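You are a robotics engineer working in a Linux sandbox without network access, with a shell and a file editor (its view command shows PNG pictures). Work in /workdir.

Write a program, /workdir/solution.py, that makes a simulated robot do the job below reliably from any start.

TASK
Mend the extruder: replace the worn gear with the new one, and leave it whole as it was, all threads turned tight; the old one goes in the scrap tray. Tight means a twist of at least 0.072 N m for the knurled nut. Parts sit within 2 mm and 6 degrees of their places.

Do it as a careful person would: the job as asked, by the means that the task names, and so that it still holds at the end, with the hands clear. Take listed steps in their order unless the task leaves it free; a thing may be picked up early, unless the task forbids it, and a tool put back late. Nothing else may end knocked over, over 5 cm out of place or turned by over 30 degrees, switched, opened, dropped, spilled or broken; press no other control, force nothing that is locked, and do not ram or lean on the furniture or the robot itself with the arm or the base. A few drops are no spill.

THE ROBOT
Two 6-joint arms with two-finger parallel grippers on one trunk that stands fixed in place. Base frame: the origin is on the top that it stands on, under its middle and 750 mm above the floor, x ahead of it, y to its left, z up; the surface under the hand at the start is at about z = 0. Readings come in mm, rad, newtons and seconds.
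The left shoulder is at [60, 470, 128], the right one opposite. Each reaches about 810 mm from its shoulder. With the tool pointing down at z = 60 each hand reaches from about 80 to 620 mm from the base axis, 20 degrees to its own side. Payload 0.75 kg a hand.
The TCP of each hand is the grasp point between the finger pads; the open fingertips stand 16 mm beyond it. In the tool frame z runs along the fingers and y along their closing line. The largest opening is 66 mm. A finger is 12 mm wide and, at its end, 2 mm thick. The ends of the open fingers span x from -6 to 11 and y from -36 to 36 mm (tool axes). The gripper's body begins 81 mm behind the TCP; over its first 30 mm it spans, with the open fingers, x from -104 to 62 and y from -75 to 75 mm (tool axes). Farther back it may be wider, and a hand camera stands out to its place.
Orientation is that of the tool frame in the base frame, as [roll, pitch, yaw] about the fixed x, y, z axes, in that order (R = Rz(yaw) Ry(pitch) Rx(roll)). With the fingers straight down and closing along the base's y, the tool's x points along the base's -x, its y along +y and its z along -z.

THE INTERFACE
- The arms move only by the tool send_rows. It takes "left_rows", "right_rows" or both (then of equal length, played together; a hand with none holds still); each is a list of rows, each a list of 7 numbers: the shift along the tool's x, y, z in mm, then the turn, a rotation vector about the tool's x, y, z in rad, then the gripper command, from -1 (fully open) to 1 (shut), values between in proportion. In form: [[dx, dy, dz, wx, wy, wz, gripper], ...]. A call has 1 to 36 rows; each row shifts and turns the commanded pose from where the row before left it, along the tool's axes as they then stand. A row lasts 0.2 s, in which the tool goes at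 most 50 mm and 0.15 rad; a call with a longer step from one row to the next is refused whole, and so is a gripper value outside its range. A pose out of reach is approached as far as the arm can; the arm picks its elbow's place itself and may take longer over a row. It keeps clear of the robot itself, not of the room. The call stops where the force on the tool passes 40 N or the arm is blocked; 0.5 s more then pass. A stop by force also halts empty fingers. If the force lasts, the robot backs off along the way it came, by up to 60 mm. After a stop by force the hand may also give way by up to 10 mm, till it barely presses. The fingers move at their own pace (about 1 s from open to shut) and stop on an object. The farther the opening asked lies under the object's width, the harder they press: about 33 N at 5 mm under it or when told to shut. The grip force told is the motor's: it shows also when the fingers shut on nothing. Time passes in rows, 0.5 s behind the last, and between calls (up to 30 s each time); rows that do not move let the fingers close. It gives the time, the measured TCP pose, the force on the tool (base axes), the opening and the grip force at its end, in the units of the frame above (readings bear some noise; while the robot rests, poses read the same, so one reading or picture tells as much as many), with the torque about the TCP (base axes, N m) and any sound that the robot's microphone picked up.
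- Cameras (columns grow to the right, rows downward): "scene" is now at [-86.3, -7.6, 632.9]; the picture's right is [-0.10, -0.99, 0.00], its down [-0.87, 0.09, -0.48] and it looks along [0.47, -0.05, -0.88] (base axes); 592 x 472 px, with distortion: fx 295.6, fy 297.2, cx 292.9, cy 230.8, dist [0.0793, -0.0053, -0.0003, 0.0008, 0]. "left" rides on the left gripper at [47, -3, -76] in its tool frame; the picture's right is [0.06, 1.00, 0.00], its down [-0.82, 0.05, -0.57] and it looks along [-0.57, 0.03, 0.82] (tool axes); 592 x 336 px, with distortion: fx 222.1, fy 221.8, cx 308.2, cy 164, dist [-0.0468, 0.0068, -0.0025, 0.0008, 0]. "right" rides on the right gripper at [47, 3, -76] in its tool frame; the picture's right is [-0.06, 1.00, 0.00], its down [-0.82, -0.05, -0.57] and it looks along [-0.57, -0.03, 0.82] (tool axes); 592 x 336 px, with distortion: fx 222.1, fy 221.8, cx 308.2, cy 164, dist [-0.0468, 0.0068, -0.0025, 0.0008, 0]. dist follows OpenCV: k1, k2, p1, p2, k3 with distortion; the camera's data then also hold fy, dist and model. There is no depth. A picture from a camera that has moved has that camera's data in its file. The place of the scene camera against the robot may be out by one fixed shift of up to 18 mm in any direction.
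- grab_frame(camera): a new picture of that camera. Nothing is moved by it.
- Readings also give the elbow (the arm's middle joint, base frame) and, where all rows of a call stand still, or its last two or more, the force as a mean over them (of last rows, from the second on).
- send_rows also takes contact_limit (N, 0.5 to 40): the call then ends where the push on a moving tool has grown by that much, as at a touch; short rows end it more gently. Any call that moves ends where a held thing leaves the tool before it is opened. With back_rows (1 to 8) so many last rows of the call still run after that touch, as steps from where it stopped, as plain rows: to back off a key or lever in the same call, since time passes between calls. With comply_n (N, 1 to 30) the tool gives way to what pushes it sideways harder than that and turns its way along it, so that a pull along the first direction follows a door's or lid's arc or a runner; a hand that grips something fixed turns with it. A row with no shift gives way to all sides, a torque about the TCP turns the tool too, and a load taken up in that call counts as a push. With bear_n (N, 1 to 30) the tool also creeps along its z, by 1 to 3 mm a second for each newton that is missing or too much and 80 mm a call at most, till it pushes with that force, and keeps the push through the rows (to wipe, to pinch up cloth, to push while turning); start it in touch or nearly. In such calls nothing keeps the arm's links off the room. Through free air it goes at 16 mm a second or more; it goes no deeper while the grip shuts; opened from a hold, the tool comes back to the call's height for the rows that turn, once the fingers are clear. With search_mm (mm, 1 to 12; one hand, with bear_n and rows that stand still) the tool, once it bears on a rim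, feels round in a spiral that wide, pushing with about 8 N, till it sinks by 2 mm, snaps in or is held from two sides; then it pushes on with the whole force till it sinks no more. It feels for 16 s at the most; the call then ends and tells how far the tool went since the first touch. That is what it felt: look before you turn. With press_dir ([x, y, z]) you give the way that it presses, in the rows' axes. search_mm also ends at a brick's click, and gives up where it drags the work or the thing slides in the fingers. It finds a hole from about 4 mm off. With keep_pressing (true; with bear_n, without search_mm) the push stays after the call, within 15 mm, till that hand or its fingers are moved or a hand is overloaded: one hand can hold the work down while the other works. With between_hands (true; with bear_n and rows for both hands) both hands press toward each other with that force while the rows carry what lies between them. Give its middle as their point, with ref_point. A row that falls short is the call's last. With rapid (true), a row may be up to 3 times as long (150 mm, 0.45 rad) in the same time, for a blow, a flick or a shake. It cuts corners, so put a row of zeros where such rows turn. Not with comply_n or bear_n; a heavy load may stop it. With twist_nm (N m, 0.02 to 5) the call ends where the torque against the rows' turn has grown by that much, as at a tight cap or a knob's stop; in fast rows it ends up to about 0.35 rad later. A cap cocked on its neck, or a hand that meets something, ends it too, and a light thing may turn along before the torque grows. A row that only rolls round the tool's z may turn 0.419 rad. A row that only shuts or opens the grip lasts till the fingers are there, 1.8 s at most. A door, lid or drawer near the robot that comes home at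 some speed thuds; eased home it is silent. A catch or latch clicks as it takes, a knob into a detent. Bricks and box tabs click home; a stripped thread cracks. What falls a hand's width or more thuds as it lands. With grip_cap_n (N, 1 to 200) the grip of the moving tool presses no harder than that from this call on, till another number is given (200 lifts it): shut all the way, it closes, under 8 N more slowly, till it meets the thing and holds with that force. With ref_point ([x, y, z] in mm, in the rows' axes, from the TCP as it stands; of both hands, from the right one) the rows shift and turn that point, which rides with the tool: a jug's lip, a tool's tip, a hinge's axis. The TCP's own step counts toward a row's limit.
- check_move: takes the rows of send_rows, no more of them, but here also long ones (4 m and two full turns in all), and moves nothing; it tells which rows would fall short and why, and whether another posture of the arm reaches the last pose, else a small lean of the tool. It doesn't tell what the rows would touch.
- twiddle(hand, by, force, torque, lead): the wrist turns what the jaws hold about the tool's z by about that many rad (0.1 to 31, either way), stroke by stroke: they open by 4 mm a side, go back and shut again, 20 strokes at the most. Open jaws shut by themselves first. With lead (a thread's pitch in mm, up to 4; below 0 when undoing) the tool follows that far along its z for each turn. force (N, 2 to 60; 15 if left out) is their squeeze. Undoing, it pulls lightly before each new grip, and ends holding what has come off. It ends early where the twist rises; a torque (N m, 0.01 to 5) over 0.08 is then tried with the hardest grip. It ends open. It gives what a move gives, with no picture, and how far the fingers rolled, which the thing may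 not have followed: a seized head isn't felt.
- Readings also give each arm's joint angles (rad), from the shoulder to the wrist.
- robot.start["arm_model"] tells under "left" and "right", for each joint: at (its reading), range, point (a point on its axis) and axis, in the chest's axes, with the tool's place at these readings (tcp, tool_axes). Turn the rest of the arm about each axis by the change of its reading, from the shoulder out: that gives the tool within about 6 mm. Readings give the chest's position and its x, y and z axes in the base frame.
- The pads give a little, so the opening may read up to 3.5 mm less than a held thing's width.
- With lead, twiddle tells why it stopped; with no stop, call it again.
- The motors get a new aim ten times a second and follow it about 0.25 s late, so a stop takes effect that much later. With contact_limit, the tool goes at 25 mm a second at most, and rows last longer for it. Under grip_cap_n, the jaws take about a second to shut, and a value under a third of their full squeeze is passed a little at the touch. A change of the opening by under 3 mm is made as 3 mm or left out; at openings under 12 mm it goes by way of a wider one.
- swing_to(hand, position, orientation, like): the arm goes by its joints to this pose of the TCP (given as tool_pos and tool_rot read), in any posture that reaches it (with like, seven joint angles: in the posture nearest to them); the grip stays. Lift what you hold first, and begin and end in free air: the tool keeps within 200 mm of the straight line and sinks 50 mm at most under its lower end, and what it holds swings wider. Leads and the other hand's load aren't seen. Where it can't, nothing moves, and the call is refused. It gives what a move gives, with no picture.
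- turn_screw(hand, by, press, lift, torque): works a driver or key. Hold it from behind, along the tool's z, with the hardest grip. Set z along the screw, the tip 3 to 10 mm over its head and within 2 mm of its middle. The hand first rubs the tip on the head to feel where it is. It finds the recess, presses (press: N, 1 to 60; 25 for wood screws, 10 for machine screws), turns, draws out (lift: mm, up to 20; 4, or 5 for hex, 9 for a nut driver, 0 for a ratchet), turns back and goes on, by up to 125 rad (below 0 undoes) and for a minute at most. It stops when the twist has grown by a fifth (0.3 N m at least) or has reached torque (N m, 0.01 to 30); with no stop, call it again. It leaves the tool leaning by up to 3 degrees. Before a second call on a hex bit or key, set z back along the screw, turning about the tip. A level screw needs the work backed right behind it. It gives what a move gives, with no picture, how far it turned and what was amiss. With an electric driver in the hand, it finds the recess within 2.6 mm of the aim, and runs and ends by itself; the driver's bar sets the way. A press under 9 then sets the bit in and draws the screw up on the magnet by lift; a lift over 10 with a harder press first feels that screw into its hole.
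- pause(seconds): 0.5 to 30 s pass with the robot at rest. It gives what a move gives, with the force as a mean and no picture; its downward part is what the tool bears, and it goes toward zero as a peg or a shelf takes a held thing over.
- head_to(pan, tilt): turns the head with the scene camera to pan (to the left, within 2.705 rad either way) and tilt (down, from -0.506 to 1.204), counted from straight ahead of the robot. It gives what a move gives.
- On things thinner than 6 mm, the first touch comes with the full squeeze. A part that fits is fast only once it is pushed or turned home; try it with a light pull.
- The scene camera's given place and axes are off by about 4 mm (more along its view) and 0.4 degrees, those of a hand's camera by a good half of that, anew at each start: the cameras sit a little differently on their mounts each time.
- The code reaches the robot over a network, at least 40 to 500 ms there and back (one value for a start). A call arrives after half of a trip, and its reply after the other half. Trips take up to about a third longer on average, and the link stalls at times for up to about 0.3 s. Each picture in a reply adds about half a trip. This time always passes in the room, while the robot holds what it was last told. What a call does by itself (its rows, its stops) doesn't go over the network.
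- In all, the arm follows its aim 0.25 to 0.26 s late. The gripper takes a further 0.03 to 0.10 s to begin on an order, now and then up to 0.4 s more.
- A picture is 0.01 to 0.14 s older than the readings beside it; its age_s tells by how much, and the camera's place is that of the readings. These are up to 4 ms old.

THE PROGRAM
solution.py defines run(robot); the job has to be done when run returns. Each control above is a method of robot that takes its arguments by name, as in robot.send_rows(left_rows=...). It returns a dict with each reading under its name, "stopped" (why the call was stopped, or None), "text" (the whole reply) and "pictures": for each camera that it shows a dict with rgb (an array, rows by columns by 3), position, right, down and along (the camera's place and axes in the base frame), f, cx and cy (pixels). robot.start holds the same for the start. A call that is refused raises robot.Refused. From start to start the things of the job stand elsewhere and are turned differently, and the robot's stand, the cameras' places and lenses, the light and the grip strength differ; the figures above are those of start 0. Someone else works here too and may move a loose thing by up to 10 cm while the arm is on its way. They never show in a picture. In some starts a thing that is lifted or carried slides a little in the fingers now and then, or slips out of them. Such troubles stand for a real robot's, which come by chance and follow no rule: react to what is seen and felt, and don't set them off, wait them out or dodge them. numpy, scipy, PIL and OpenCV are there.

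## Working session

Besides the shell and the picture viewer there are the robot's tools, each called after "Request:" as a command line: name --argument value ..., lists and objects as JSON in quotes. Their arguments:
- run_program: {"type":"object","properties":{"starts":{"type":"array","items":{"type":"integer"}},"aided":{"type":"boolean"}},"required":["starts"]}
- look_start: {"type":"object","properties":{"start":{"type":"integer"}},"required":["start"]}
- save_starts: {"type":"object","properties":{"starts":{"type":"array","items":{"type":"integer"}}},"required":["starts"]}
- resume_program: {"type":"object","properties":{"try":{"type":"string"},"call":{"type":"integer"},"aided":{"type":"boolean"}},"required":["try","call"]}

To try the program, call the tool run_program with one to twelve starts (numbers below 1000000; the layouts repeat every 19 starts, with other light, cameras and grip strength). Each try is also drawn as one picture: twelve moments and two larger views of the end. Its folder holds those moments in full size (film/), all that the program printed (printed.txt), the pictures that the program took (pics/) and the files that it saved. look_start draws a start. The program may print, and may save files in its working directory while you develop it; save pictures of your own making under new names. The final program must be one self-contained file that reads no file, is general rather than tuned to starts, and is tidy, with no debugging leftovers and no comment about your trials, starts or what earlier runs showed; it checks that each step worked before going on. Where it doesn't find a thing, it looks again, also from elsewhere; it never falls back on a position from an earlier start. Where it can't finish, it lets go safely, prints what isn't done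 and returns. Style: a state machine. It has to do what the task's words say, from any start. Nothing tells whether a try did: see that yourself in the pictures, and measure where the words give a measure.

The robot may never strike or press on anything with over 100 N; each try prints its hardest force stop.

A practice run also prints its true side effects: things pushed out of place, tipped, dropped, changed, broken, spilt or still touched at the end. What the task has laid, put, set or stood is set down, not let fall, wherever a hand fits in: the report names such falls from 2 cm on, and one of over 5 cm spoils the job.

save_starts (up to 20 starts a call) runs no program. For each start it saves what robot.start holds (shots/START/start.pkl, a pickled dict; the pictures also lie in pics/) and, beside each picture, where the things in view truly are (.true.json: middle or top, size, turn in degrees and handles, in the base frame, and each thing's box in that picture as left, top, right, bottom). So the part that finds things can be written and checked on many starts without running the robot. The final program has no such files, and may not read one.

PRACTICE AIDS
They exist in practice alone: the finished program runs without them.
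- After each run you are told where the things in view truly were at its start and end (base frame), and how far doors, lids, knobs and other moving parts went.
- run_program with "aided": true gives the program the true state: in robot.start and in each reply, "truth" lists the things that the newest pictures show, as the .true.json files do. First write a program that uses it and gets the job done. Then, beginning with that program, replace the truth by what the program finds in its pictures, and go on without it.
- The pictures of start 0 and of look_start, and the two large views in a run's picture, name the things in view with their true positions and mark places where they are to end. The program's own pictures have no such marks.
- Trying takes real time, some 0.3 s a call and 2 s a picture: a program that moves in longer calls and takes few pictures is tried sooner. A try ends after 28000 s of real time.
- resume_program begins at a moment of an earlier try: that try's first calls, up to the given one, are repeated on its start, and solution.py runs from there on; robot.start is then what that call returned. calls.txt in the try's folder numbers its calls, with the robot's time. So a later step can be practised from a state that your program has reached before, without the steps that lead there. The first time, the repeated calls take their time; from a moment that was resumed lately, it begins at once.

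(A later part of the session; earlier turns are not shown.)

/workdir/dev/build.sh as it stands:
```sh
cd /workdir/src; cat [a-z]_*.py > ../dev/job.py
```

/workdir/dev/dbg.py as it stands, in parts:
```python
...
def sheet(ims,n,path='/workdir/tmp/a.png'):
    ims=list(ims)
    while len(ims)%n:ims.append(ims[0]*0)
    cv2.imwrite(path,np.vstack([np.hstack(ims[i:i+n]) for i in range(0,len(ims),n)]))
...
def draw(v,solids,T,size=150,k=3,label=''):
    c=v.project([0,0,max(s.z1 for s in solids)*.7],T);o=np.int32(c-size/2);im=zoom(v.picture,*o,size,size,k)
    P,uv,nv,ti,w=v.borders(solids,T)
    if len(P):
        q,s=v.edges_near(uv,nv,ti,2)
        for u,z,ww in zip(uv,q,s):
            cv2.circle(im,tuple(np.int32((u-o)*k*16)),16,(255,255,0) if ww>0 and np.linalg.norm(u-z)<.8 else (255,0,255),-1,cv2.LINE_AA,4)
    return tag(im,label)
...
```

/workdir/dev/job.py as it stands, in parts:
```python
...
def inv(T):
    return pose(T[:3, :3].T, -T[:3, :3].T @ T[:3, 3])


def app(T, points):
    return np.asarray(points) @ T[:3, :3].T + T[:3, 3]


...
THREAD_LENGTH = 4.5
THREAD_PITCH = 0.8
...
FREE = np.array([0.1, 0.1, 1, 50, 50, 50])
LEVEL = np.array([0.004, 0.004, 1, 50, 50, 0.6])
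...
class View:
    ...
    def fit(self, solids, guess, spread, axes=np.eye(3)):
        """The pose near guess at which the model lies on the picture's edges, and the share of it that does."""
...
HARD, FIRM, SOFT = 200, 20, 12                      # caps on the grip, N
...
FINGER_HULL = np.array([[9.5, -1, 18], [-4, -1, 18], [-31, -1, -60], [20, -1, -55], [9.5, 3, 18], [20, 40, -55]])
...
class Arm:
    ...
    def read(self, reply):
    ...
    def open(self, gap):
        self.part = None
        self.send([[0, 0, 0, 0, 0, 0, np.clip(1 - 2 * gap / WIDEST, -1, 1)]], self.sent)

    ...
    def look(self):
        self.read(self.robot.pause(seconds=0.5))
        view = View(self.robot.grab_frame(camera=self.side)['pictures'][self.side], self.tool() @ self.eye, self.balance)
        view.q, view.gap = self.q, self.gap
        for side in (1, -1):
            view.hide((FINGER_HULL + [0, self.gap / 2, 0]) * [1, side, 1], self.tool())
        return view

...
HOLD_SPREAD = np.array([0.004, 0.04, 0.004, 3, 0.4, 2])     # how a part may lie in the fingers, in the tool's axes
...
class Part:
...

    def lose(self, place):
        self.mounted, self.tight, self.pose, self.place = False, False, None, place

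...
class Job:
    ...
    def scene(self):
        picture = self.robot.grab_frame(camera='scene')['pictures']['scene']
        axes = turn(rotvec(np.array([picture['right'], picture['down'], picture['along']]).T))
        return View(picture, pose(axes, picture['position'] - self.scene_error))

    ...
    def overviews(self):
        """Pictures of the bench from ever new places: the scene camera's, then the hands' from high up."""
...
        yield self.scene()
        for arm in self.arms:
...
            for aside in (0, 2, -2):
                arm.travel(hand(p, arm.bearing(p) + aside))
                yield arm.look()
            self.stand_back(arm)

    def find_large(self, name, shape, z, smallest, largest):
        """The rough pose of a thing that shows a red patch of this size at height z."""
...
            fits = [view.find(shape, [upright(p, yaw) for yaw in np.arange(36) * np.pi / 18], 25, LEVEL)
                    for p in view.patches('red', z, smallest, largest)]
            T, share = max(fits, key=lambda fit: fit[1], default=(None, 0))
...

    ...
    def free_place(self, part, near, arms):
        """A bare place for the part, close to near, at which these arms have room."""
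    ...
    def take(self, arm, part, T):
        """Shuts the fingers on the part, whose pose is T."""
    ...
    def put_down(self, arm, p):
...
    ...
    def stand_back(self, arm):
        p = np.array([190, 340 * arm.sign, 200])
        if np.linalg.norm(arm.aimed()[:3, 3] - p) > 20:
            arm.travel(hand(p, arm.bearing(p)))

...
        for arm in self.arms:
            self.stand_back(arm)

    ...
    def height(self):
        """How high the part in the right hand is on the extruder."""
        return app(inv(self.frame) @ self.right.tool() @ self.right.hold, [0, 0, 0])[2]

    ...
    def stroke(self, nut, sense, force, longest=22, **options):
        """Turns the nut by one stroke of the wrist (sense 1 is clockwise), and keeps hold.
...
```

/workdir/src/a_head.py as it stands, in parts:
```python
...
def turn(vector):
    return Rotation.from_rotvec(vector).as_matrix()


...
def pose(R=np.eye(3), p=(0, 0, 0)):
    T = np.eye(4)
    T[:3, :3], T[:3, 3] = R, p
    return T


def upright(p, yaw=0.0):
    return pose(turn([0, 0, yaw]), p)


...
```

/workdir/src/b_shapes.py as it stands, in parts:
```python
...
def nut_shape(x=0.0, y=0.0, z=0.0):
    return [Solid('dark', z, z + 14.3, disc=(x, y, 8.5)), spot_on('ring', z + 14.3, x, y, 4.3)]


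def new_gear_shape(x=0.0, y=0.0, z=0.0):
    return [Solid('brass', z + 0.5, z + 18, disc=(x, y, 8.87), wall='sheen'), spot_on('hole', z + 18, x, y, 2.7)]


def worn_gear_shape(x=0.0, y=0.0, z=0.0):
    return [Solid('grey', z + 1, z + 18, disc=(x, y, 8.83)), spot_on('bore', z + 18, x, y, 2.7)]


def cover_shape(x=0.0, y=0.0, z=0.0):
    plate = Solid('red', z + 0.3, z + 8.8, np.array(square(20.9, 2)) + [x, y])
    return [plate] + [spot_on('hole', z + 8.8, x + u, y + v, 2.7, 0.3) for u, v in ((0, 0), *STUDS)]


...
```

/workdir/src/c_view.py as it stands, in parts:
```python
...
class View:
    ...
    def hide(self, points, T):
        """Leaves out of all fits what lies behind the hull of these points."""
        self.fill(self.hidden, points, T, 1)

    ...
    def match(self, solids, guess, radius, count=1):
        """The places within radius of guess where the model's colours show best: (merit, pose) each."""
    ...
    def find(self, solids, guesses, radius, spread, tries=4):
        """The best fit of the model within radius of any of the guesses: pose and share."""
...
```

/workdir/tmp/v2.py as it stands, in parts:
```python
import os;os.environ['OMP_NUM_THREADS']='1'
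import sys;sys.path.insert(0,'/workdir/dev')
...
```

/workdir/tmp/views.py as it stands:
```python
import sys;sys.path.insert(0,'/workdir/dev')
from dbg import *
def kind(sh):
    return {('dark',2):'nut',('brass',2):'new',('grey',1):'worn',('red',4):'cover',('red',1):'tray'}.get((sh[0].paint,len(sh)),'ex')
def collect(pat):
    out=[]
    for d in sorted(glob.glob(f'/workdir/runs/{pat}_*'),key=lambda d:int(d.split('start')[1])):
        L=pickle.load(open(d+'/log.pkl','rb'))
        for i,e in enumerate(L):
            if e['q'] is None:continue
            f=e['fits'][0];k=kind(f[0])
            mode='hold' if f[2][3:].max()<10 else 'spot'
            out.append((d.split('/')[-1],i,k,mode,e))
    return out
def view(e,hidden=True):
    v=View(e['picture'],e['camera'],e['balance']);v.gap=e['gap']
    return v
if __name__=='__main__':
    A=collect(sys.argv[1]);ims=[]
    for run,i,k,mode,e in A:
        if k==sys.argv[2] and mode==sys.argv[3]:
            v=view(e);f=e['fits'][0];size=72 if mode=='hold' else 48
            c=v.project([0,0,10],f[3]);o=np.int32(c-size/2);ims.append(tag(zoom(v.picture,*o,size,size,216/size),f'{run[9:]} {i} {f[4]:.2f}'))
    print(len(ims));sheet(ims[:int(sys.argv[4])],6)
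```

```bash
        for view in self.overviews():
            fits = [view.find(shape, [upright(p, yaw) for yaw in np.arange(36) * np.pi / 18], 25, view.spread)
                    for p in view.patches('red', z, smallest, largest)]
            T, share = max(fits, key=lambda fit: fit[1], default=(None, 0))
            if share > FAIR_FIT:
                return upright([*T[:2, 3], self.table], yaw_of(T))
        raise Trouble(f'the {name} is nowhere to be seen')

'''.replace('view.spread','LEVEL'))
between('    def measure_hold','    def free_place','''    def measure_hold(self, arm, view):
        """Sees how the part lies in the fingers, and hides it from other fits in this view."""
        tool, shape = arm.tool(), arm.part.shape()
        T, share = view.fit(shape, tool @ arm.hold, HOLD_SPREAD, tool[:3, :3])
        if share < GOOD_FIT:
            slides = [nudged(np.eye(4), np.array([0, pitch, 0, x, 0, z]), PAD) @ arm.hold
                      for pitch in (0, -0.15, 0.15) for x in (0, -4, 4) for z in (0, 4, 8)]
            fits = [view.fit(shape, tool @ hold, HOLD_SPREAD, tool[:3, :3]) for hold in slides]
            T, share = max([(T, share + 0.15), *fits], key=lambda fit: fit[1])
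        if share > FAIR_FIT:
            arm.hold = inv(tool) @ T
        view.hide(shape[0].corners * [1.1, 1.1, 1], tool @ arm.hold)

    def glance(self):
        """Looks at the extruder from where the right hand is. Returns the view, or None if it does not show."""
        arm, shape = self.right, self.extruder_shape()
        view = arm.look()
        if arm.part:
            self.measure_hold(arm, view)
        if self.holding:
            view.hide(BOTH_FINGERS, self.at_post(self.frame, *self.holding))
        guess = upright([*self.frame[:2, 3], self.table], yaw_of(self.frame))
        fits = [view.fit(shape, guess, LEVEL), view.find(shape, [guess], 12, LEVEL)]
        if max(share for _, share in fits) < GOOD_FIT:
            fits.append(view.find(shape, [guess @ upright([0, 0, 0], a) for a in np.arange(-6, 7) * 0.1], 25, LEVEL))
        T, share = max(fits, key=lambda fit: fit[1])
        if share < FAIR_FIT:
            return None
        self.set_frame(T)
        return view

    def inspect(self, over):
        """Looks at the extruder from the tool pose over(), which depends on where the extruder stands."""
        for _ in range(3):
            before = self.frame
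            self.right.travel(over())
            view = self.glance()
            if view is None:
                raise Trouble('the extruder is not where it was')
            if apart(self.frame[:3, 3], before[:3, 3]) < 5:
                return view
        raise Trouble('the extruder does not stay put')

    def lift_seen(self, part):
        """Looks for the part on its shaft or studs, from up to three sides: how far above its seat, or None."""
        low, span = self.right.sweep(app(self.frame, [*part.seat[:2], CRUISE]), 14)
        for heading in (low + span / 2, low, low + span):
            view = self.inspect(lambda: hand(app(self.frame, [*part.seat[:2], part.seat[2] + 55]), heading) @ shift(x=8))
            seat = self.frame @ shift(*part.seat)
            T, share = max((view.fit(part.shape(), seat @ shift(z=lift), SEAT_SPREAD)
                            for lift in np.arange(0, part.tip - part.seat[2] - 3, 2.5)), key=lambda fit: fit[1])
            x, y, lift = app(inv(seat), T[:3, 3])
            if share > GOOD_FIT and np.hypot(x, y) < 1.5 and lift > -2.5:
                return max(lift, 0.0)
        return None

    def sight_tray(self):
        """Looks at the scrap tray from above with the left hand."""
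        arm = self.left
        arm.travel(arm.facing(app(self.scrap, [0, 0, 90])))
        T, share = arm.look().find(SCRAP_SHAPE, [self.scrap], 15, STANDING)
        self.scrap = T if share > FAIR_FIT else None
        if self.scrap is None:
            raise Trouble('the scrap tray is not where it was')

    def spot(self, arm, part):
        """Looks at a loose part from close by, and notes its pose."""
        for _ in range(3):
            guess, p = part.pose, app(part.pose, part.middle)
            if apart(p, self.frame[:3, 3]) < 80:
                arm.travel(arm.best([hand([*p[:2], CRUISE], np.arctan2(*(self.frame[:3, 3] - p)[1::-1]) + a)
                                     for a in np.arange(-3, 4) * 0.3]))
            else:
                arm.travel(arm.facing(p + [0, 0, part.grip + 28]))
            view = arm.look()
            part.pose, share = view.find(part.shape(), [guess], 30, STANDING)
            if share < GOOD_FIT:
                part.lose(p)
                raise Trouble(f'the {part.name} is not where it was')
            if part is self.new and part.dropped:
                teeth, hub = (view.roughness(part.pose, 8.8, np.arange(4) + z) for z in (2, 12))
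                if hub > 1.5 * teeth:
                    part.pose = nudged(part.pose, np.array([np.pi, 0, 0, 0, 0, 0]), part.middle)
            if apart(app(part.pose, part.middle), p) < 6:
                return
        raise Trouble(f'the {part.name} does not stay put')

    def likely_places(self, part):
        """Where to look for a missing part: where it was, where the scene shows its colour, then everywhere."""
        if part.place is not None:
            yield part.place
        view = next(self.overviews())
        places = [T[:3, 3] for merit, T in view.match(part.shape()[:1], upright([120, 0, 0]), 400, 12) if merit > 0.2]
        places = [p for p in places if BENCH_FRONT < p[0] < BACK_ROW and abs(p[1]) < BENCH_SIDE and self.is_unclaimed(p)]
        rest = [*bench_grid(100).reshape(-1, 3) + [50, 20, 0], *app(self.frame, 1.2 * np.c_[square(45, 0), np.zeros(4)])]
        near = self.frame[:3, 3] if part.place is None else part.place
        yield from places if part.place is None else sorted(places, key=lambda p: apart(p, near))
        yield from sorted(rest, key=lambda p: apart(p, near))

    def is_unclaimed(self, p):
        """False if a part is known to be at p."""
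        known = [app(part.pose, part.middle) for part in self.loose()]
        known += [app(self.frame, part.seat + part.middle) for part in self.parts if part.mounted]
        return all(np.linalg.norm(p - there) > 12 for there in known)

    def recognise(self, view, part, near):
        """The pose in which the part shows near a place, however it lies and on whatever. None if it does not."""
        shape, eye, fits = part.shape(), view.camera[:3, 3], []
        for _, blob in [found for z in (0, 60) for found in view.match(shape[:1], upright([*near[:2], z]), 70, 3)
                        if found[0] > 0.2]:
            ray = app(blob, part.middle) - eye
            (face,), (t,) = first_hits(self.extruder_shape(), app(inv(self.frame), eye - part.middle),
                                       ray[None] @ self.frame[:3, :3])
            p = eye + ray * (t if face >= 0 else (self.table + part.middle[2] - eye[2]) / ray[2])
            if face < 0 and view.is_on_tray(p - part.middle, 0.8 * part.width):
                p = p + ray * TRAY_FLOOR / ray[2]
            if (face < 0 or face % 2 == 0) and self.is_unclaimed(p):
                fits += [view.find(shape, [guess], 8, STANDING) for guess in part.stances(p)]
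        return max((fit for fit in fits if fit[1] > GOOD_FIT), default=[None],
                   key=lambda fit: (fit[1] - 0.5) * view.borders(shape, fit[0])[-1].sum())[0]

''')
s=s.replace("others = [other.pose[:3, 3] for other in self.parts if other is not part and other.pose is not None]","others = [other.pose[:3, 3] for other in self.loose() if other is not part]")
between('    def take(self','    def pick_up','''    def take(self, arm, part, T):
        """Shuts the fingers on the part, whose pose is T."""
        arm.shut(part.width)
        hold = inv(arm.tool()) @ T
        askew = np.arctan2(-hold[1, 0], hold[1, 1])
        arm.part, part.pose = part, None
        arm.hold = hold @ upright([0, 0, 0], askew if part.is_round else wrap(4 * askew) / 4)
        arm.hold[1, 3] = 0

''')
s=s.replace('''        self.take(arm, part, part.pose)
        part.pose = None
''','''        self.take(arm, part, part.pose)
''')
s=s.replace('''        self.spot(arm, part)
        p = part.pose''','''        self.spot(arm, part)
        if part in self.awkward():
            raise Trouble(f'the {part.name} does not stand as it should')
        p = part.pose''')
between('    def fetch','    def stand_back','''    def fetch(self, arm, part, room_later=None):
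        """Gets a loose part into this hand; from beyond its reach the other hand brings it over."""
        if not arm.reaches(part.pose[:3, 3]):
            self.stand_back(arm)
            place = self.free_place(part, np.array([190, 0]), self.arms)
            self.pick_up(arm.other, part, lambda yaw: np.inf)
            self.put_down(arm.other, place)
        self.stand_back(arm.other)
        self.pick_up(arm, part, room_later)

    def put_down(self, arm, p):
        """Stands the held part at p. If it is held too far aslant for that, it is left to tip onto its face."""
        part, short = arm.part, lean_short(arm.hold)

        def over(z, yaw):
            hold = nudged(np.eye(4), np.array([0, -short, 0, 0, 0, 0]), app(arm.hold, part.middle)) @ arm.hold
            return upright(p + [0, 0, z + 4 * bool(short)], yaw) @ inv(hold)

        yaw = max(np.arange(24) * np.pi / 12, key=lambda yaw: arm.merit(over(0, yaw)))
        arm.travel(over(30, yaw))
        self.measure_hold(arm, arm.look())
        arm.settle(over(6, yaw), 1.5)
        if arm.glide(-24):
            raise Trouble(f'the {part.name} finds no ground')
        arm.relax()
        T = arm.tool() @ arm.hold
        if abs(short) > 0.15:
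            part.lose(p)
        else:
            part.pose = upright([*T[:2, 3], p[2]], yaw_of(T))
        arm.back_off(part.width + 16)

''')
between('    def slide_on','    def swivel(self','''    def slide_on(self, part, yaw):
        """Lowers the held part over its shaft or studs as far as it goes with a light push."""
        arm = self.right

        def over(z):
            return self.frame @ upright([*part.seat[:2], z], yaw) @ inv(arm.hold)

        self.inspect(lambda: over(STUD_TIP + 28))
        for miss in ((0, 0), (0, 0), (1, 0), (-1, 0), (0, 1), (0, -1)):
            arm.settle(over(part.tip + 7), 1.2)
            self.glance()
            arm.settle(over(part.tip + 2) @ shift(*miss), 0.4, 3)
            arm.glide(-7, 1)
            if self.height() < part.tip - 3:
                break
            arm.relax()
        else:
            raise Trouble(f'the {part.name} does not go on')
        for force in (HARD, SOFT):
            arm.shut(part.width, force)
            if arm.glide(part.seat[2] - self.height() - 14, 2, LIGHT + 2):
                raise Trouble(f'the {part.name} finds no seat')
            if self.height() < part.seat[2] + THREAD_LENGTH + 1.5:
                break
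            arm.relax()
        part.mounted, part.lift = True, max(self.height() - part.seat[2], 0.0)

    def press(self, part, most):
        """Presses on the part with the fingertips astride the shaft, until it snaps in or the force is reached."""
        arm, yaw = self.right, self.best_yaw(self.new)

        def astride(up):
            return self.at_seat(part, yaw, up + 2 * part.middle[2] + 16 - part.grip) @ shift(x=-3.6)

        arm.open(10)
        self.inspect(lambda: astride(25))
        arm.settle(astride(max(13, part.lift + 8)), 0.6)
        arm.glide(-6, 3)
        arm.glide(-12 - part.lift)
        arm.aim = arm.q
        for force in range(10, 60, 3):
            if 'snap' in arm.sounds or arm.force[2] > most:
                break
            arm.load(np.array([0, 0, -force]))
        arm.back_off(10)

''')
between('        arm.travel(entry)\n','    def pull_off','''        arm.travel(entry)
        self.holding = stud, heading
        arm.go(lookout)
        frame, share = arm.look().find(self.extruder_shape(), [self.frame], 30, FREE)
        if share < GOOD_FIT:
            raise Trouble('the left hand does not see the extruder')
        _, _, front, there = self.way_to_post(frame, stud, heading)
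        arm.settle(front, 3, 20)
        arm.settle(self.at_post(frame, stud, heading, 14), 1.2)
        arm.settle(there, 1, 5)
        if arm.glide(-20, 2):
            raise Trouble('the left hand finds no hold')
        arm.shut(8)
        self.keep_down()

    def keep_down(self):
        self.left.bear(turn([0, 0, self.holding[1]]) @ [2, 0, -22])

    def release_post(self):
        self.left.back_off(20)
        self.left.go(hand([170, 50, 170], self.holding[1]))
        self.holding = None

''')
s=s.replace('''        for length in (45, 90, 140):
            self.grasp(gear, yaw, 6)
''','''        for length in (60, 110, 145):
            self.keep_down()
            self.grasp(gear, yaw, 6)
''')
between('    def stroke','    # ---- states','''    def stroke(self, nut, sense, force, longest=22, **options):
        """Turns the nut by one stroke of the wrist (sense 1 is clockwise), and keeps hold.

        With the hardest grip the hand also bears down, so that the extruder does not turn along.
        Returns the angle, or None if the twist among the options ended the stroke.
        """
        arm = self.right
        low, span = arm.sweep(self.at_seat(nut, 0)[:3, 3], longest)
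        start = low + span * (sense > 0)

        def grip(up=0.0):
            return self.at_seat(nut, start - yaw_of(self.frame), nut.lift + up)

        arm.open(STROKE_GAP)
        if apart(arm.aimed()[:3, 3], grip()[:3, 3]) < 5 and arm.aimed()[2, 3] < grip(6)[2, 3]:
            arm.rise(grip(3)[2, 3])
            arm.roll(arm.unwound(arm.aimed()) - start)
            self.inspect(lambda: grip(3))
        else:
            self.inspect(lambda: grip(28))
            arm.settle(grip(14), 1.2)
        arm.settle(grip(), 0.7, 5)
        arm.shut(nut.width, force)
        if force == HARD:
            arm.load(np.array([0, 0, -7]))
        is_stopped = arm.roll(sense * span, **options)
        if arm.push.any():
            arm.load(np.zeros(3))
        if is_stopped:
            return None
        nut.lift = float(np.clip(nut.lift - sense * span * THREAD_PITCH / (2 * np.pi), 0, THREAD_LENGTH))
        return span

    def holds_twist(self, nut):
        """Turns the seated nut on with the hardest grip. True if it has stood the twist twice."""
        for twist in TIGHT_TWISTS:
            if all(self.stroke(nut, 1, HARD, 6, pace=0.06, twist_nm=twist) is None for _ in range(2)):
                return True
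        return False

''')
between('    def locate(self)','    def take_off_cover','''    def stand_clear(self):
        for arm in self.arms:
            T = arm.aimed()
            arm.go(hand([min(T[0, 3] - 50, 230), T[1, 3], max(T[2, 3], 200)], yaw_of(T)))
            self.stand_back(arm)

    def locate(self):
        self.set_frame(self.find_large('extruder', self.extruder_shape(), 70, 500, 3500))

    def measure(self):
        guess = self.frame
        self.stand_back(self.left)
        self.set_frame(self.survey(self.right, self.extruder_shape(), guess, 80))
        self.table, self.first_yaw = self.frame[2, 3], yaw_of(self.frame)
        self.scene_error += (guess - self.frame)[:3, 3] * [1, 1, 0]

    def measure_tray(self):
        guess = self.find_large('scrap tray', SCRAP_SHAPE, 15, 5000, 14000)
        self.stand_back(self.right)
        self.scrap = self.survey(self.left, SCRAP_SHAPE, guess, 20)

    def search(self):
        part = self.missing()[0]
        if part.place is not None and apart(part.place, self.frame[:3, 3]) < 50:
            self.stand_back(self.left)
            self.right.open(WIDEST)
            lift = self.lift_seen(part)
            if lift is not None:
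                part.mounted, part.lift = True, lift
                return
        for p in self.likely_places(part):
            arm = self.arm_for(p)
            self.stand_back(arm.other)
            arm.open(WIDEST)
            arm.travel(arm.lookout(p))
            part.pose = self.recognise(arm.look(), part, p)
            if part.pose is not None:
                return
        raise Trouble(f'the {part.name} is nowhere to be seen')

    def rescue(self):
        """Stands a part that lies awkwardly on a free place, or brings it nearer to standing."""
        part = self.awkward()[0]
        arm, gap = self.arm_for(part.pose[:3, 3]), part.width + 14
        place = self.free_place(part, part.pose[:3, 3], [arm]) if next(self.overviews()) else None
        arm.open(gap)
        self.spot(arm, part)
        things = [(self.extruder_shape(), self.frame)] + [(it.shape(), it.pose) for it in self.loose() if it is not part]

        def merit(T):
            clearance = min(distance_to(shape, app(inv(where) @ T, hand_outline(gap))) for shape, where in things)
            hold = inv(T) @ part.pose
            return 8 * min(clearance, 3) + min(arm.room(T), 15) - 20 * abs(lean_short(hold)) + 20 * -T[2, 2]

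        target = max(part.grips(), key=merit)
        arm.travel(target @ shift(z=-45))
        arm.settle(shift(z=4) @ target @ shift(z=-15), 1.5)
        arm.settle(shift(z=4) @ target, 0.8, 4)
        if not arm.glide(-4):
            arm.relax()
        self.take(arm, part, part.pose)
        arm.go(arm.aimed() @ shift(z=-30), pace=5)
        self.put_down(arm, place)

    def put_away(self):
        for arm in self.arms:
            if arm.part:
                self.stand_back(arm)
                self.put_down(arm, self.free_place(arm.part, np.array([150, 150 * arm.sign]), [arm]))

    def take_off_nut(self):
        arm, nut = self.right, next(nut for nut in self.nuts if nut.mounted)
        for each in self.arms:
            self.stand_back(each)
        place = self.free_place(nut, self.frame[:3, 3], [arm])
        turns = nut.lift / THREAD_PITCH
        self.stroke(nut, -1, HARD if nut.lift < 2 else SOFT)
        while turns < 2 * THREAD_LENGTH / THREAD_PITCH:
            turns += self.stroke(nut, -1, SOFT) / (2 * np.pi)
            if turns > THREAD_LENGTH / THREAD_PITCH:
                self.take(arm, nut, arm.tool() @ inv(hand([0, 0, nut.grip], 0)))
                if self.draw_off(nut):
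                    return self.put_down(arm, place)
        raise Trouble('a nut does not come off')

'''.replace("        place = self.free_place(part, part.pose[:3, 3], [arm]) if next(self.overviews()) else None\n","        self.stand_both_back()\n        place = self.free_place(part, part.pose[:3, 3], [arm])\n").replace("        for each in self.arms:\n            self.stand_back(each)\n","        self.stand_both_back()\n"))
s=s.replace('''        for arm in self.arms:
            self.stand_back(arm)
        yield self.scene()''','''        self.stand_both_back()
        yield self.scene()''')
s=s.replace("        view = next(self.overviews())\n","        self.stand_both_back()\n        view = self.scene()\n")
s=s.replace('''    def height(self):''','''    def stand_both_back(self):
        for arm in self.arms:
            self.stand_back(arm)

    def arm_for(self, p):
        return min(self.arms, key=lambda arm: apart(p, arm.shoulder) - 50 * (arm is self.right))

    def height(self):''')
s=s.replace('''    def take_off_cover(self):
''','''    def take_off_cover(self):
        self.stand_both_back()
''')
between('    def take_off_gear',None,'''    def take_off_gear(self):
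        arm, gear = self.right, self.worn
        self.stand_back(self.left)
        self.inspect(lambda: self.at_seat(gear, self.best_yaw(gear), 55))
        self.stand_back(arm)
        place = self.free_place(gear, np.array([190, 0]), self.arms)
        _, stud, heading, yaw = self.plan_hold([0.0])
        self.hold_down(stud, heading)
        self.pull_off(yaw)
        self.release_post()
        self.stand_back(self.left)
        self.put_down(arm, place)

    def scrap_gear(self):
        self.fetch(self.left, self.worn)
        self.sight_tray()
        self.put_down(self.left, app(self.scrap, [0, 0, TRAY_FLOOR]))

    def fit_gear(self):
        arm, gear = self.right, self.new
        self.fetch(arm, gear)
        arm.sounds = ''
        self.slide_on(gear, self.best_yaw(gear) + yaw_of(hand([0, 0, 0], 0) @ arm.hold))
        arm.back_off(gear.width + 10)

    def press_gear(self):
        gear = self.new
        self.press(gear, 37)
        if 'snap' not in self.right.sounds:
            raise Trouble('the new gear does not click home')
        gear.lift, gear.tight = 0.0, True

    def fit_cover(self):
        arm, cover = self.right, self.cover
        angle = wrap(self.first_yaw - yaw_of(self.frame))
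        self.fetch(arm, cover, lambda yaw: self.swivel_room(yaw, angle))
        self.slide_on(cover, 0.0)
        if abs(angle) > 0.1 and cover.lift < 2.5:
            self.swivel(angle)
        arm.back_off(cover.width + 10)

    def press_cover(self):
        self.right.sounds = ''
        self.press(self.cover, 14)
        self.cover.lift = 0.0
        self.take_stock()

    def fit_nut(self):
        arm, nut = self.right, next(nut for nut in self.nuts if not nut.mounted)
        self.fetch(arm, nut)
        low, span = arm.sweep(self.at_seat(nut, 0)[:3, 3])
        self.slide_on(nut, low + span - yaw_of(self.frame) + yaw_of(hand([0, 0, 0], 0) @ arm.hold))
        nut.lift = THREAD_LENGTH
        arm.roll(span, grip_cap_n=SOFT)
        arm.relax()
        arm.open(STROKE_GAP)

    def screw_down(self):
        nut = next(nut for nut in self.nuts if nut.mounted and not nut.tight)
        turns = 0
        while turns < 2 * THREAD_LENGTH / THREAD_PITCH:
            angle = self.stroke(nut, 1, SOFT if nut.lift > 1.5 else FIRM, twist_nm=SEATED_TWIST)
            turns += (angle or np.pi) / (2 * np.pi)
            if angle is None and self.holds_twist(nut):
                nut.lift, nut.tight = 0.0, True
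                return self.right.back_off(STROKE_GAP)
        raise Trouble('a nut does not get tight')

    def take_stock(self):
        """Makes sure that the topmost parts are on the extruder, and sees how high they sit."""
        self.right.open(WIDEST)
        for part in self.topmost():
            lift = self.lift_seen(part)
            if lift is None:
                part.lose(app(self.frame, part.seat))
            elif lift > 2 or not part.tight:
                part.lift, part.tight = lift, False

    def check(self):
        self.take_stock()
        self.stand_back(self.right)
        self.sight_tray()
        self.left.open(WIDEST)
        self.spot(self.left, self.worn)
        self.stand_back(self.left)
        self.checked = all(nut.tight for nut in self.nuts) and self.is_scrapped()

    def free_hands(self):
        """Lets go of all that is fast, and lifts both hands clear."""
        for arm in self.arms:
            part = arm.part
            if arm.has_lost_part():
                arm.part, part.dropped = None, True
                part.lose(arm.tool()[:3, 3])
            if arm is self.left and self.holding:
                self.release_post()
            elif arm.part and not part.mounted:
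                arm.relax()
                arm.rise(CRUISE)
            elif arm.tool()[2, 3] < CRUISE:
                arm.back_off(max(arm.gap + 8, STROKE_GAP) if arm.command == 1 else arm.gap)

    def recover(self):
        self.free_hands()
        if self.right.surveyed:
            self.stand_back(self.left)
            try:
                self.inspect(lambda: self.right.facing(app(self.frame, [0, 0, CRUISE + 25])))
            except Trouble:
                self.locate()
            self.put_away()
            self.stand_back(self.left)
            self.take_stock()
        else:
            self.frame = None

    def give_up(self):
        for action in (self.free_hands, self.put_away):
            with suppress(*self.mishaps):
                action()
        for arm in self.arms:
            with suppress(*self.mishaps):
                if arm.part:
                    arm.glide(-250, 3)
                    arm.back_off(arm.gap + 12)
                self.stand_back(arm)
        goals = {'the worn gear is not in the scrap tray': self.scrap is not None and self.is_scrapped(),
                 'the new gear is not home': self.new.tight,
                 'the cover is not back on': self.new.mounted and self.cover.mounted,
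                 'the nuts are not both tight': all(nut.tight for nut in self.nuts),
                 'the last check is not passed': self.checked}
        print('Not done:', '; '.join(goal for goal, is_met in goals.items() if not is_met))

    # ---- the state machine

    def next_state(self):
        """The first step that is still to be done, or None."""
        nuts_on = [nut for nut in self.nuts if nut.mounted]
        steps = ((self.locate, lambda: self.frame is None),
                 (self.measure, lambda: not self.right.surveyed),
                 (self.measure_tray, lambda: self.scrap is None),
                 (self.search, self.missing),
                 (self.rescue, self.awkward),
                 (self.take_off_nut, lambda: self.worn.mounted and nuts_on),
                 (self.take_off_cover, lambda: self.worn.mounted and self.cover.mounted),
                 (self.take_off_gear, lambda: self.worn.mounted),
                 (self.scrap_gear, lambda: not self.is_scrapped()),
                 (self.fit_gear, lambda: not self.new.mounted),
                 (self.press_gear, lambda: not self.new.tight),
                 (self.fit_cover, lambda: not self.cover.mounted),
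                 (self.press_cover, lambda: self.cover.lift > 2.5 and not nuts_on),
                 (self.screw_down, lambda: any(not nut.tight for nut in nuts_on)),
                 (self.fit_nut, lambda: len(nuts_on) < len(self.nuts)),
                 (self.check, lambda: not self.checked))
        return next((state for state, is_due in steps if is_due()), None)

    def step(self, state):
        """Runs a state. Returns the next one, or None when the job has ended."""
        self.visits[state.__name__] += 1
        if self.visits[state.__name__] > MOST_VISITS:
            return self.give_up()
        try:
            state()
        except self.mishaps as trouble:
            print(f'Trouble in {state.__name__}: {trouble}')
            return self.recover
        return self.next_state()


def run(robot):
    job = Job(robot)
    state = job.stand_clear
    while state:
        state = job.step(state)
''')
open(f,'w').write(s)
f='src/d_arm.py'
sub(f,'''    def best(self, poses):
        """Of some tool poses the one with ample room that takes the least turning."""
        now = self.unwound(self.aimed())
        return max(poses, key=lambda T: min(self.room(T), 35) - 2 * abs(self.unwound(T) - now))
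''','''    def merit(self, T):
        """The best tool pose is one with ample room that takes little turning."""
        return min(self.room(T), 35) - 2 * abs(self.unwound(T) - self.unwound(self.aimed()))

    def best(self, poses):
        return max(poses, key=self.merit)
''')
sub(f,'''    def sweep(self''','''    def lookout(self, p):
        """A tool pose with room, high over p or as near to that as can be."""
        for point in np.linspace([*p[:2], CRUISE], self.hub, 10):
            T = self.facing(point)
            if self.reaches(point) and self.room(T) > 20 and point[0] < BACK_ROW - 40:
                break
        return T

    def sweep(self''')
sub(f,'''        hub = np.array([170, 230 * self.sign, CRUISE + 20])
        ways = [[up, over], [up, hand(hub, yaw_of(up)), hand(hub, yaw_of(over)), over]]''','''        ways = [[up, over], [up, hand(self.hub, yaw_of(up)), hand(self.hub, yaw_of(over)), over]]''')
sub(f,"        self.shoulder = self.chain.points[0]\n","        self.shoulder, self.hub = self.chain.points[0], np.array([170, 230 * self.sign, CRUISE + 20])\n")
sub('src/e_job.py',"p = [170, 230 * arm.sign, 230]","p = arm.hub + [0, 0, 75]")
s=open('dev/wrap.py').read()
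s=s.replace("first='locate'","first='stand_clear'").replace("    job.print=say\n","    job.print=say\n    hook(Job,'lift_seen',lambda s,a,k,r,n:say(' lift',a[0].name,r,[(round(f[4],2),(inv(s.frame)@f[3])[:3,3]-a[0].seat) for f in [max((f for f in LOG[-1]['fits'] if f[2] is SEAT_SPREAD),key=lambda f:f[4])]]))\n    hook(Job,'recognise',lambda s,a,k,r,n:say(' recognise v%s'%getattr(a[0],'id','-'),a[1].name,a[2],None if r is None else (app(r,a[1].middle),r[:3,2])))\n    hook(Job,'glance',lambda s,a,k,r,n:say(' glance v%d'%(len(LOG)-1),r is not None,round(max(f[4] for f in LOG[-1]['fits'] if len(f[0])>8),2),s.frame[:3,3],round(np.degrees(yaw_of(s.frame)),1)))\n")
s=s.replace("    def onfind(v,a,k,r,n):\n","    def onfind(v,a,k,r,n):\n        if a[2] in (8,12):return\n")
s=s.replace("j.robot=j.right.robot=j.left.robot=None;","m=j.mishaps;j.mishaps=j.robot=j.right.robot=j.left.robot=None;").replace("j.robot=j.right.robot=j.left.robot=r\n","j.robot=j.right.robot=j.left.robot=r;j.mishaps=m\n")
s=s.replace("    fresh=Job(R);","    fresh=Job(R);j.mishaps=fresh.mishaps;j.arms=j.right,j.left;")
open('dev/wrap.py','w').write(s)
s=open('tmp/s.py').read().replace("'TROUBLE' in l or 'not done' in l","'Trouble in' in l or 'Not done' in l").replace("'HEARD' in l or","('HEARD' in l and 'pop' not in l and 'snap' not in l) or");open('tmp/s.py','w').write(s)
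E
sh dev/build.sh; python3 -c "import sys;sys.path.insert(0,'dev');import job"; python3 -m pyflakes dev/job.py 2>&1 | head; wc -l dev/job.py
```

```text
python3.13: No module named pyflakes
1710 dev/job.py
```

```bash
cd /workdir; cat > tmp/ed.py <<'E'
def sub(f,a,b):
    f='/workdir/src/'+{'a':'a_head','b':'b_shapes','c':'c_view','d':'d_arm','e':'e_job'}[f]+'.py'
    s=open(f).read();assert s.count(a)==1,(f,s.count(a),a);open(f,'w').write(s.replace(a,b))
def between(f,a,b,new):
    f='/workdir/src/'+{'a':'a_head','b':'b_shapes','c':'c_view','d':'d_arm','e':'e_job'}[f]+'.py'
    s=open(f).read();assert s.count(a)==1,(f,s.count(a),a);i=s.index(a);j=s.index(b,i) if b else len(s);open(f,'w').write(s[:i]+new+s[j:])
E
cd tmp; python3 - <<'E'
from ed import *
between('e',"        turns = nut.lift / THREAD_PITCH\n","                self.take(arm, nut",'''        turns, force = nut.lift / THREAD_PITCH, HARD
        while turns < 2 * THREAD_LENGTH / THREAD_PITCH:
            turns += self.stroke(nut, -1, force) / (2 * np.pi)
            force = SOFT
            if turns > THREAD_LENGTH / THREAD_PITCH + 0.5:
''')
sub('e',"    def lose(self, place):",'''    def mount(self, lift):
        self.mounted, self.lift = True, lift if lift > 1.5 else 0.0

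    def lose(self, place):''')
sub('e',"        part.mounted, part.lift = True, max(self.height() - part.seat[2], 0.0)","        part.mount(self.height() - part.seat[2])")
sub('e','''                part.mounted, part.lift = True, lift
                return''','''                return part.mount(lift)''')
sub('e','''            elif lift > 2 or not part.tight:
                part.lift, part.tight = lift, False''','''            elif lift > 2 or not part.tight:
                part.mount(lift)
                part.tight = False''')
sub('e',"return max(lift, 0.0)","return lift")
sub('e',"abs(angle) > 0.1 and cover.lift < 2.5","abs(angle) > 0.1")
sub('e',"self.cover.lift > 2.5 and not nuts_on","self.cover.lift and not nuts_on")
sub('e','''                self.stand_back(arm)
                self.put_down(arm, self.free_place(arm.part''','''                self.stand_both_back()
                self.put_down(arm, self.free_place(arm.part''')
sub('e',"        yield self.scene()\n","        yield self.scene(), LEVEL\n")
sub('e',"                yield arm.look()\n","                yield arm.look(), FREE\n")
sub('e',"for view in self.overviews():","for view, spread in self.overviews():")
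sub('e',"np.pi / 18], 25, LEVEL)","np.pi / 18], 25, spread)")
sub('e','''        places = [T[:3, 3] for merit, T in view.match(part.shape()[:1], upright([120, 0, 0]), 400, 12) if merit > 0.2]
''','''        blobs = view.match(part.shape()[:1], upright([120, 0, 0]), 400, 30)
        places = [app(T, part.middle) for merit, T in blobs if merit > 0.2]
''')
E
cd ..; sh dev/build.sh
sed -i "s/('grey',1):'worn'/('grey',1):'worn',('grey',2):'worn'/" tmp/views.py
cat > tmp/reg.py <<'E'
"""refit logged views of a run with the present code: share and pose change"""
import os;os.environ['OMP_NUM_THREADS']='1'
from views import *
from collections import defaultdict
S={'nut':nut_shape(),'new':new_gear_shape(),'worn':worn_gear_shape(),'cover':cover_shape()}
R=defaultdict(list)
for run,i,k,mode,e in collect(sys.argv[1]):
    if k=='tray' or (k=='ex' and i%3):continue
    v=view(e)
    if mode=='spot':v.hidden=e['hidden']
    fs=[f for f in e['fits'] if len(f[0])==len(e['fits'][0][0])];f=max(fs,key=lambda f:f[4]) if mode=='spot' else fs[0]
    sh=S.get(k,f[0])
    if mode=='spot':T,s=v.find(sh,[f[3]],30 if k!='ex' else 12,f[2])
    else:
        tool=e['camera']@inv(pose(turn(np.radians([-26.89, -28.51, 90.23])),[47,2.8,-76.1]))
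        for side in (1,-1):v.hide((FINGER_HULL+[0,v.gap/2,0])*[1,side,1],tool)
        T,s=v.fit(sh,f[1],HOLD_SPREAD,tool[:3,:3])
    c=[0,0,80 if k=='ex' else 10]
    R[k,mode].append([f[4],s,*(app(T,c)-app(f[3],c))])
    if s<.66:print(run,i,k,mode,round(f[4],2),round(s,2))
for k,r in R.items():
    r=np.array(r);print(k,len(r),'old/new mean',r[:,:2].mean(0),'min',r[:,:2].min(0),'d mean',r[:,2:].mean(0),'sd',r[:,2:].std(0))
E
cd tmp; time python3 reg.py 036
```

```text
036_start1 40 worn hold 0.62 0.28
036_start4 35 cover hold 0.66 0.63
036_start8 40 worn spot 0.82 0.64
036_start8 42 new spot 0.73 0.63
036_start9 53 worn hold 0.8 0.46
036_start11 40 worn hold 0.76 0.43
036_start12 48 cover hold 0.64 0.66
036_start14 41 worn spot 0.9 0.64
('ex', 'spot') 128 old/new mean [0.87 0.86] min [0.68 0.74] d mean [0.   0.   0.04] sd [0.05 0.05 0.09]
('nut', 'hold') 47 old/new mean [0.96 0.92] min [0.82 0.78] d mean [0.24 0.15 0.77] sd [0.22 0.27 0.31]
('cover', 'hold') 22 old/new mean [0.72 0.76] min [0.54 0.63] d mean [-0.01  0.04 -0.2 ] sd [0.19 0.18 0.32]
('worn', 'hold') 19 old/new mean [0.87 0.74] min [0.52 0.28] d mean [ 0.17 -0.1   1.19] sd [0.98 1.31 1.78]
('worn', 'spot') 17 old/new mean [0.79 0.84] min [0.44 0.64] d mean [-0.03  0.19 -0.55] sd [0.75 0.31 0.2 ]
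('new', 'spot') 14 old/new mean [0.9  0.89] min [0.73 0.63] d mean [ 0.01  0.02 -0.43] sd [0.16 0.15 0.34]
('new', 'hold') 22 old/new mean [0.79 0.8 ] min [0.7  0.73] d mean [ 0.02  0.01 -0.04] sd [0.04 0.06 0.14]
('cover', 'spot') 7 old/new mean [0.92 0.88] min [0.84 0.82] d mean [ 0.06  0.3  -0.78] sd [0.29 0.49 0.79]
('nut', 'spot') 9 old/new mean [0.98 0.98] min [0.94 0.93] d mean [-0.04  0.01 -0.12] sd [0.1  0.09 0.34]
real	0m31.371s
user	0m30.124s
sys	0m0.987s
```

```bash
cd /workdir/tmp; cat > v3.py <<'E'
import os;os.environ['OMP_NUM_THREADS']='1'
from views import *
S={'nut':nut_shape(),'new':new_gear_shape(),'worn':worn_gear_shape(),'cover':cover_shape()}
A={(r,i):(k,m,e) for r,i,k,m,e in collect('036')};ims=[]
for r,i in (('036_start1',40),('036_start9',53),('036_start11',40),('036_start8',40),('036_start14',41),('036_start8',42),('036_start3',44),('036_start1',43)):
    if (r,i) not in A:continue
    k,mode,e=A[r,i];v=view(e);f=e['fits'][0]
    if mode=='spot':v.hidden=e['hidden'];T,s=v.find(S[k],[f[1]],30,f[2])
    else:
        tool=e['camera']@inv(pose(turn(np.radians([-26.89, -28.51, 90.23])),[47,2.8,-76.1]))
        for side in (1,-1):v.hide((FINGER_HULL+[0,v.gap/2,0])*[1,side,1],tool)
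        T,s=v.fit(S[k],f[1],HOLD_SPREAD,tool[:3,:3])
    ims.append(draw(v,S[k],T,70,5,f'{r} {i} {k} {mode} {s:.2f}'))
sheet(ims,4)
E
python3 v3.py
```

```text
Traceback (most recent call last):
  File "/workdir/tmp/v3.py", line 8, in <module>
    if mode=='spot':v.hidden=e['hidden'];T,s=v.find(S[k],[f[1]],30,f[2])
                                                    ~^^^
KeyError: 'ex'
```

View /workdir/tmp/a.png

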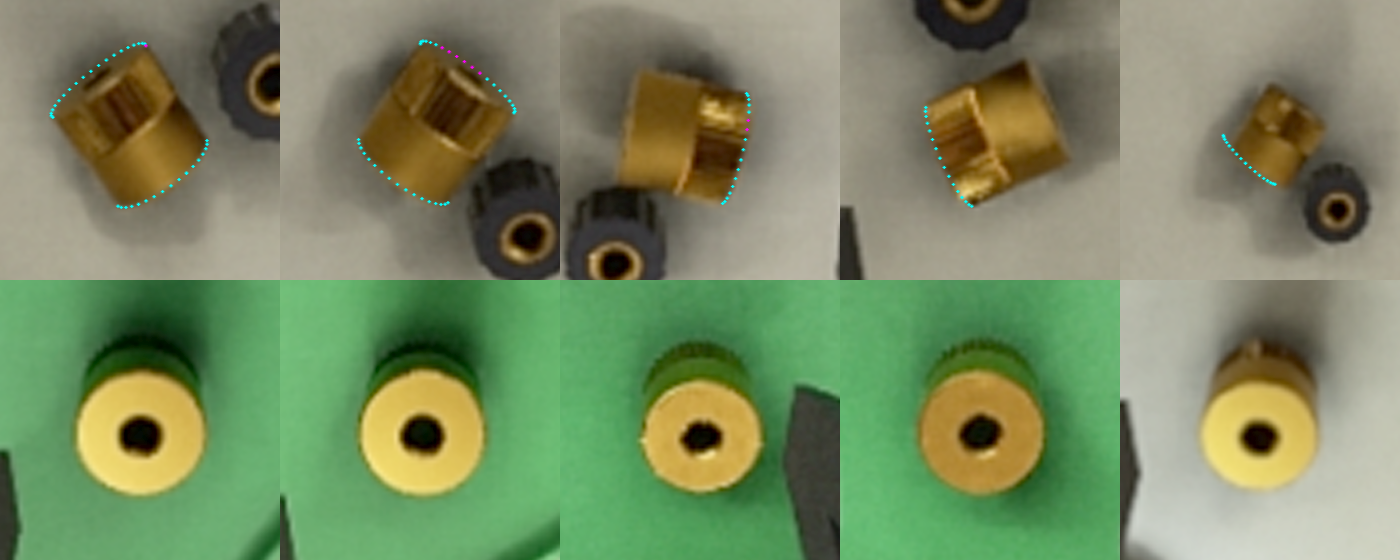

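```bash
cd /workdir/tmp; sed -i "s/    k,mode,e=A\[r,i\];/    k,mode,e=A[r,i]\n    if k=='ex':continue\n    /; s/('036_start3',44)/('036_start3',46),('036_start3',47),('036_start3',48)/" v3.py; python3 v3.py
```

```text
(no output)
```

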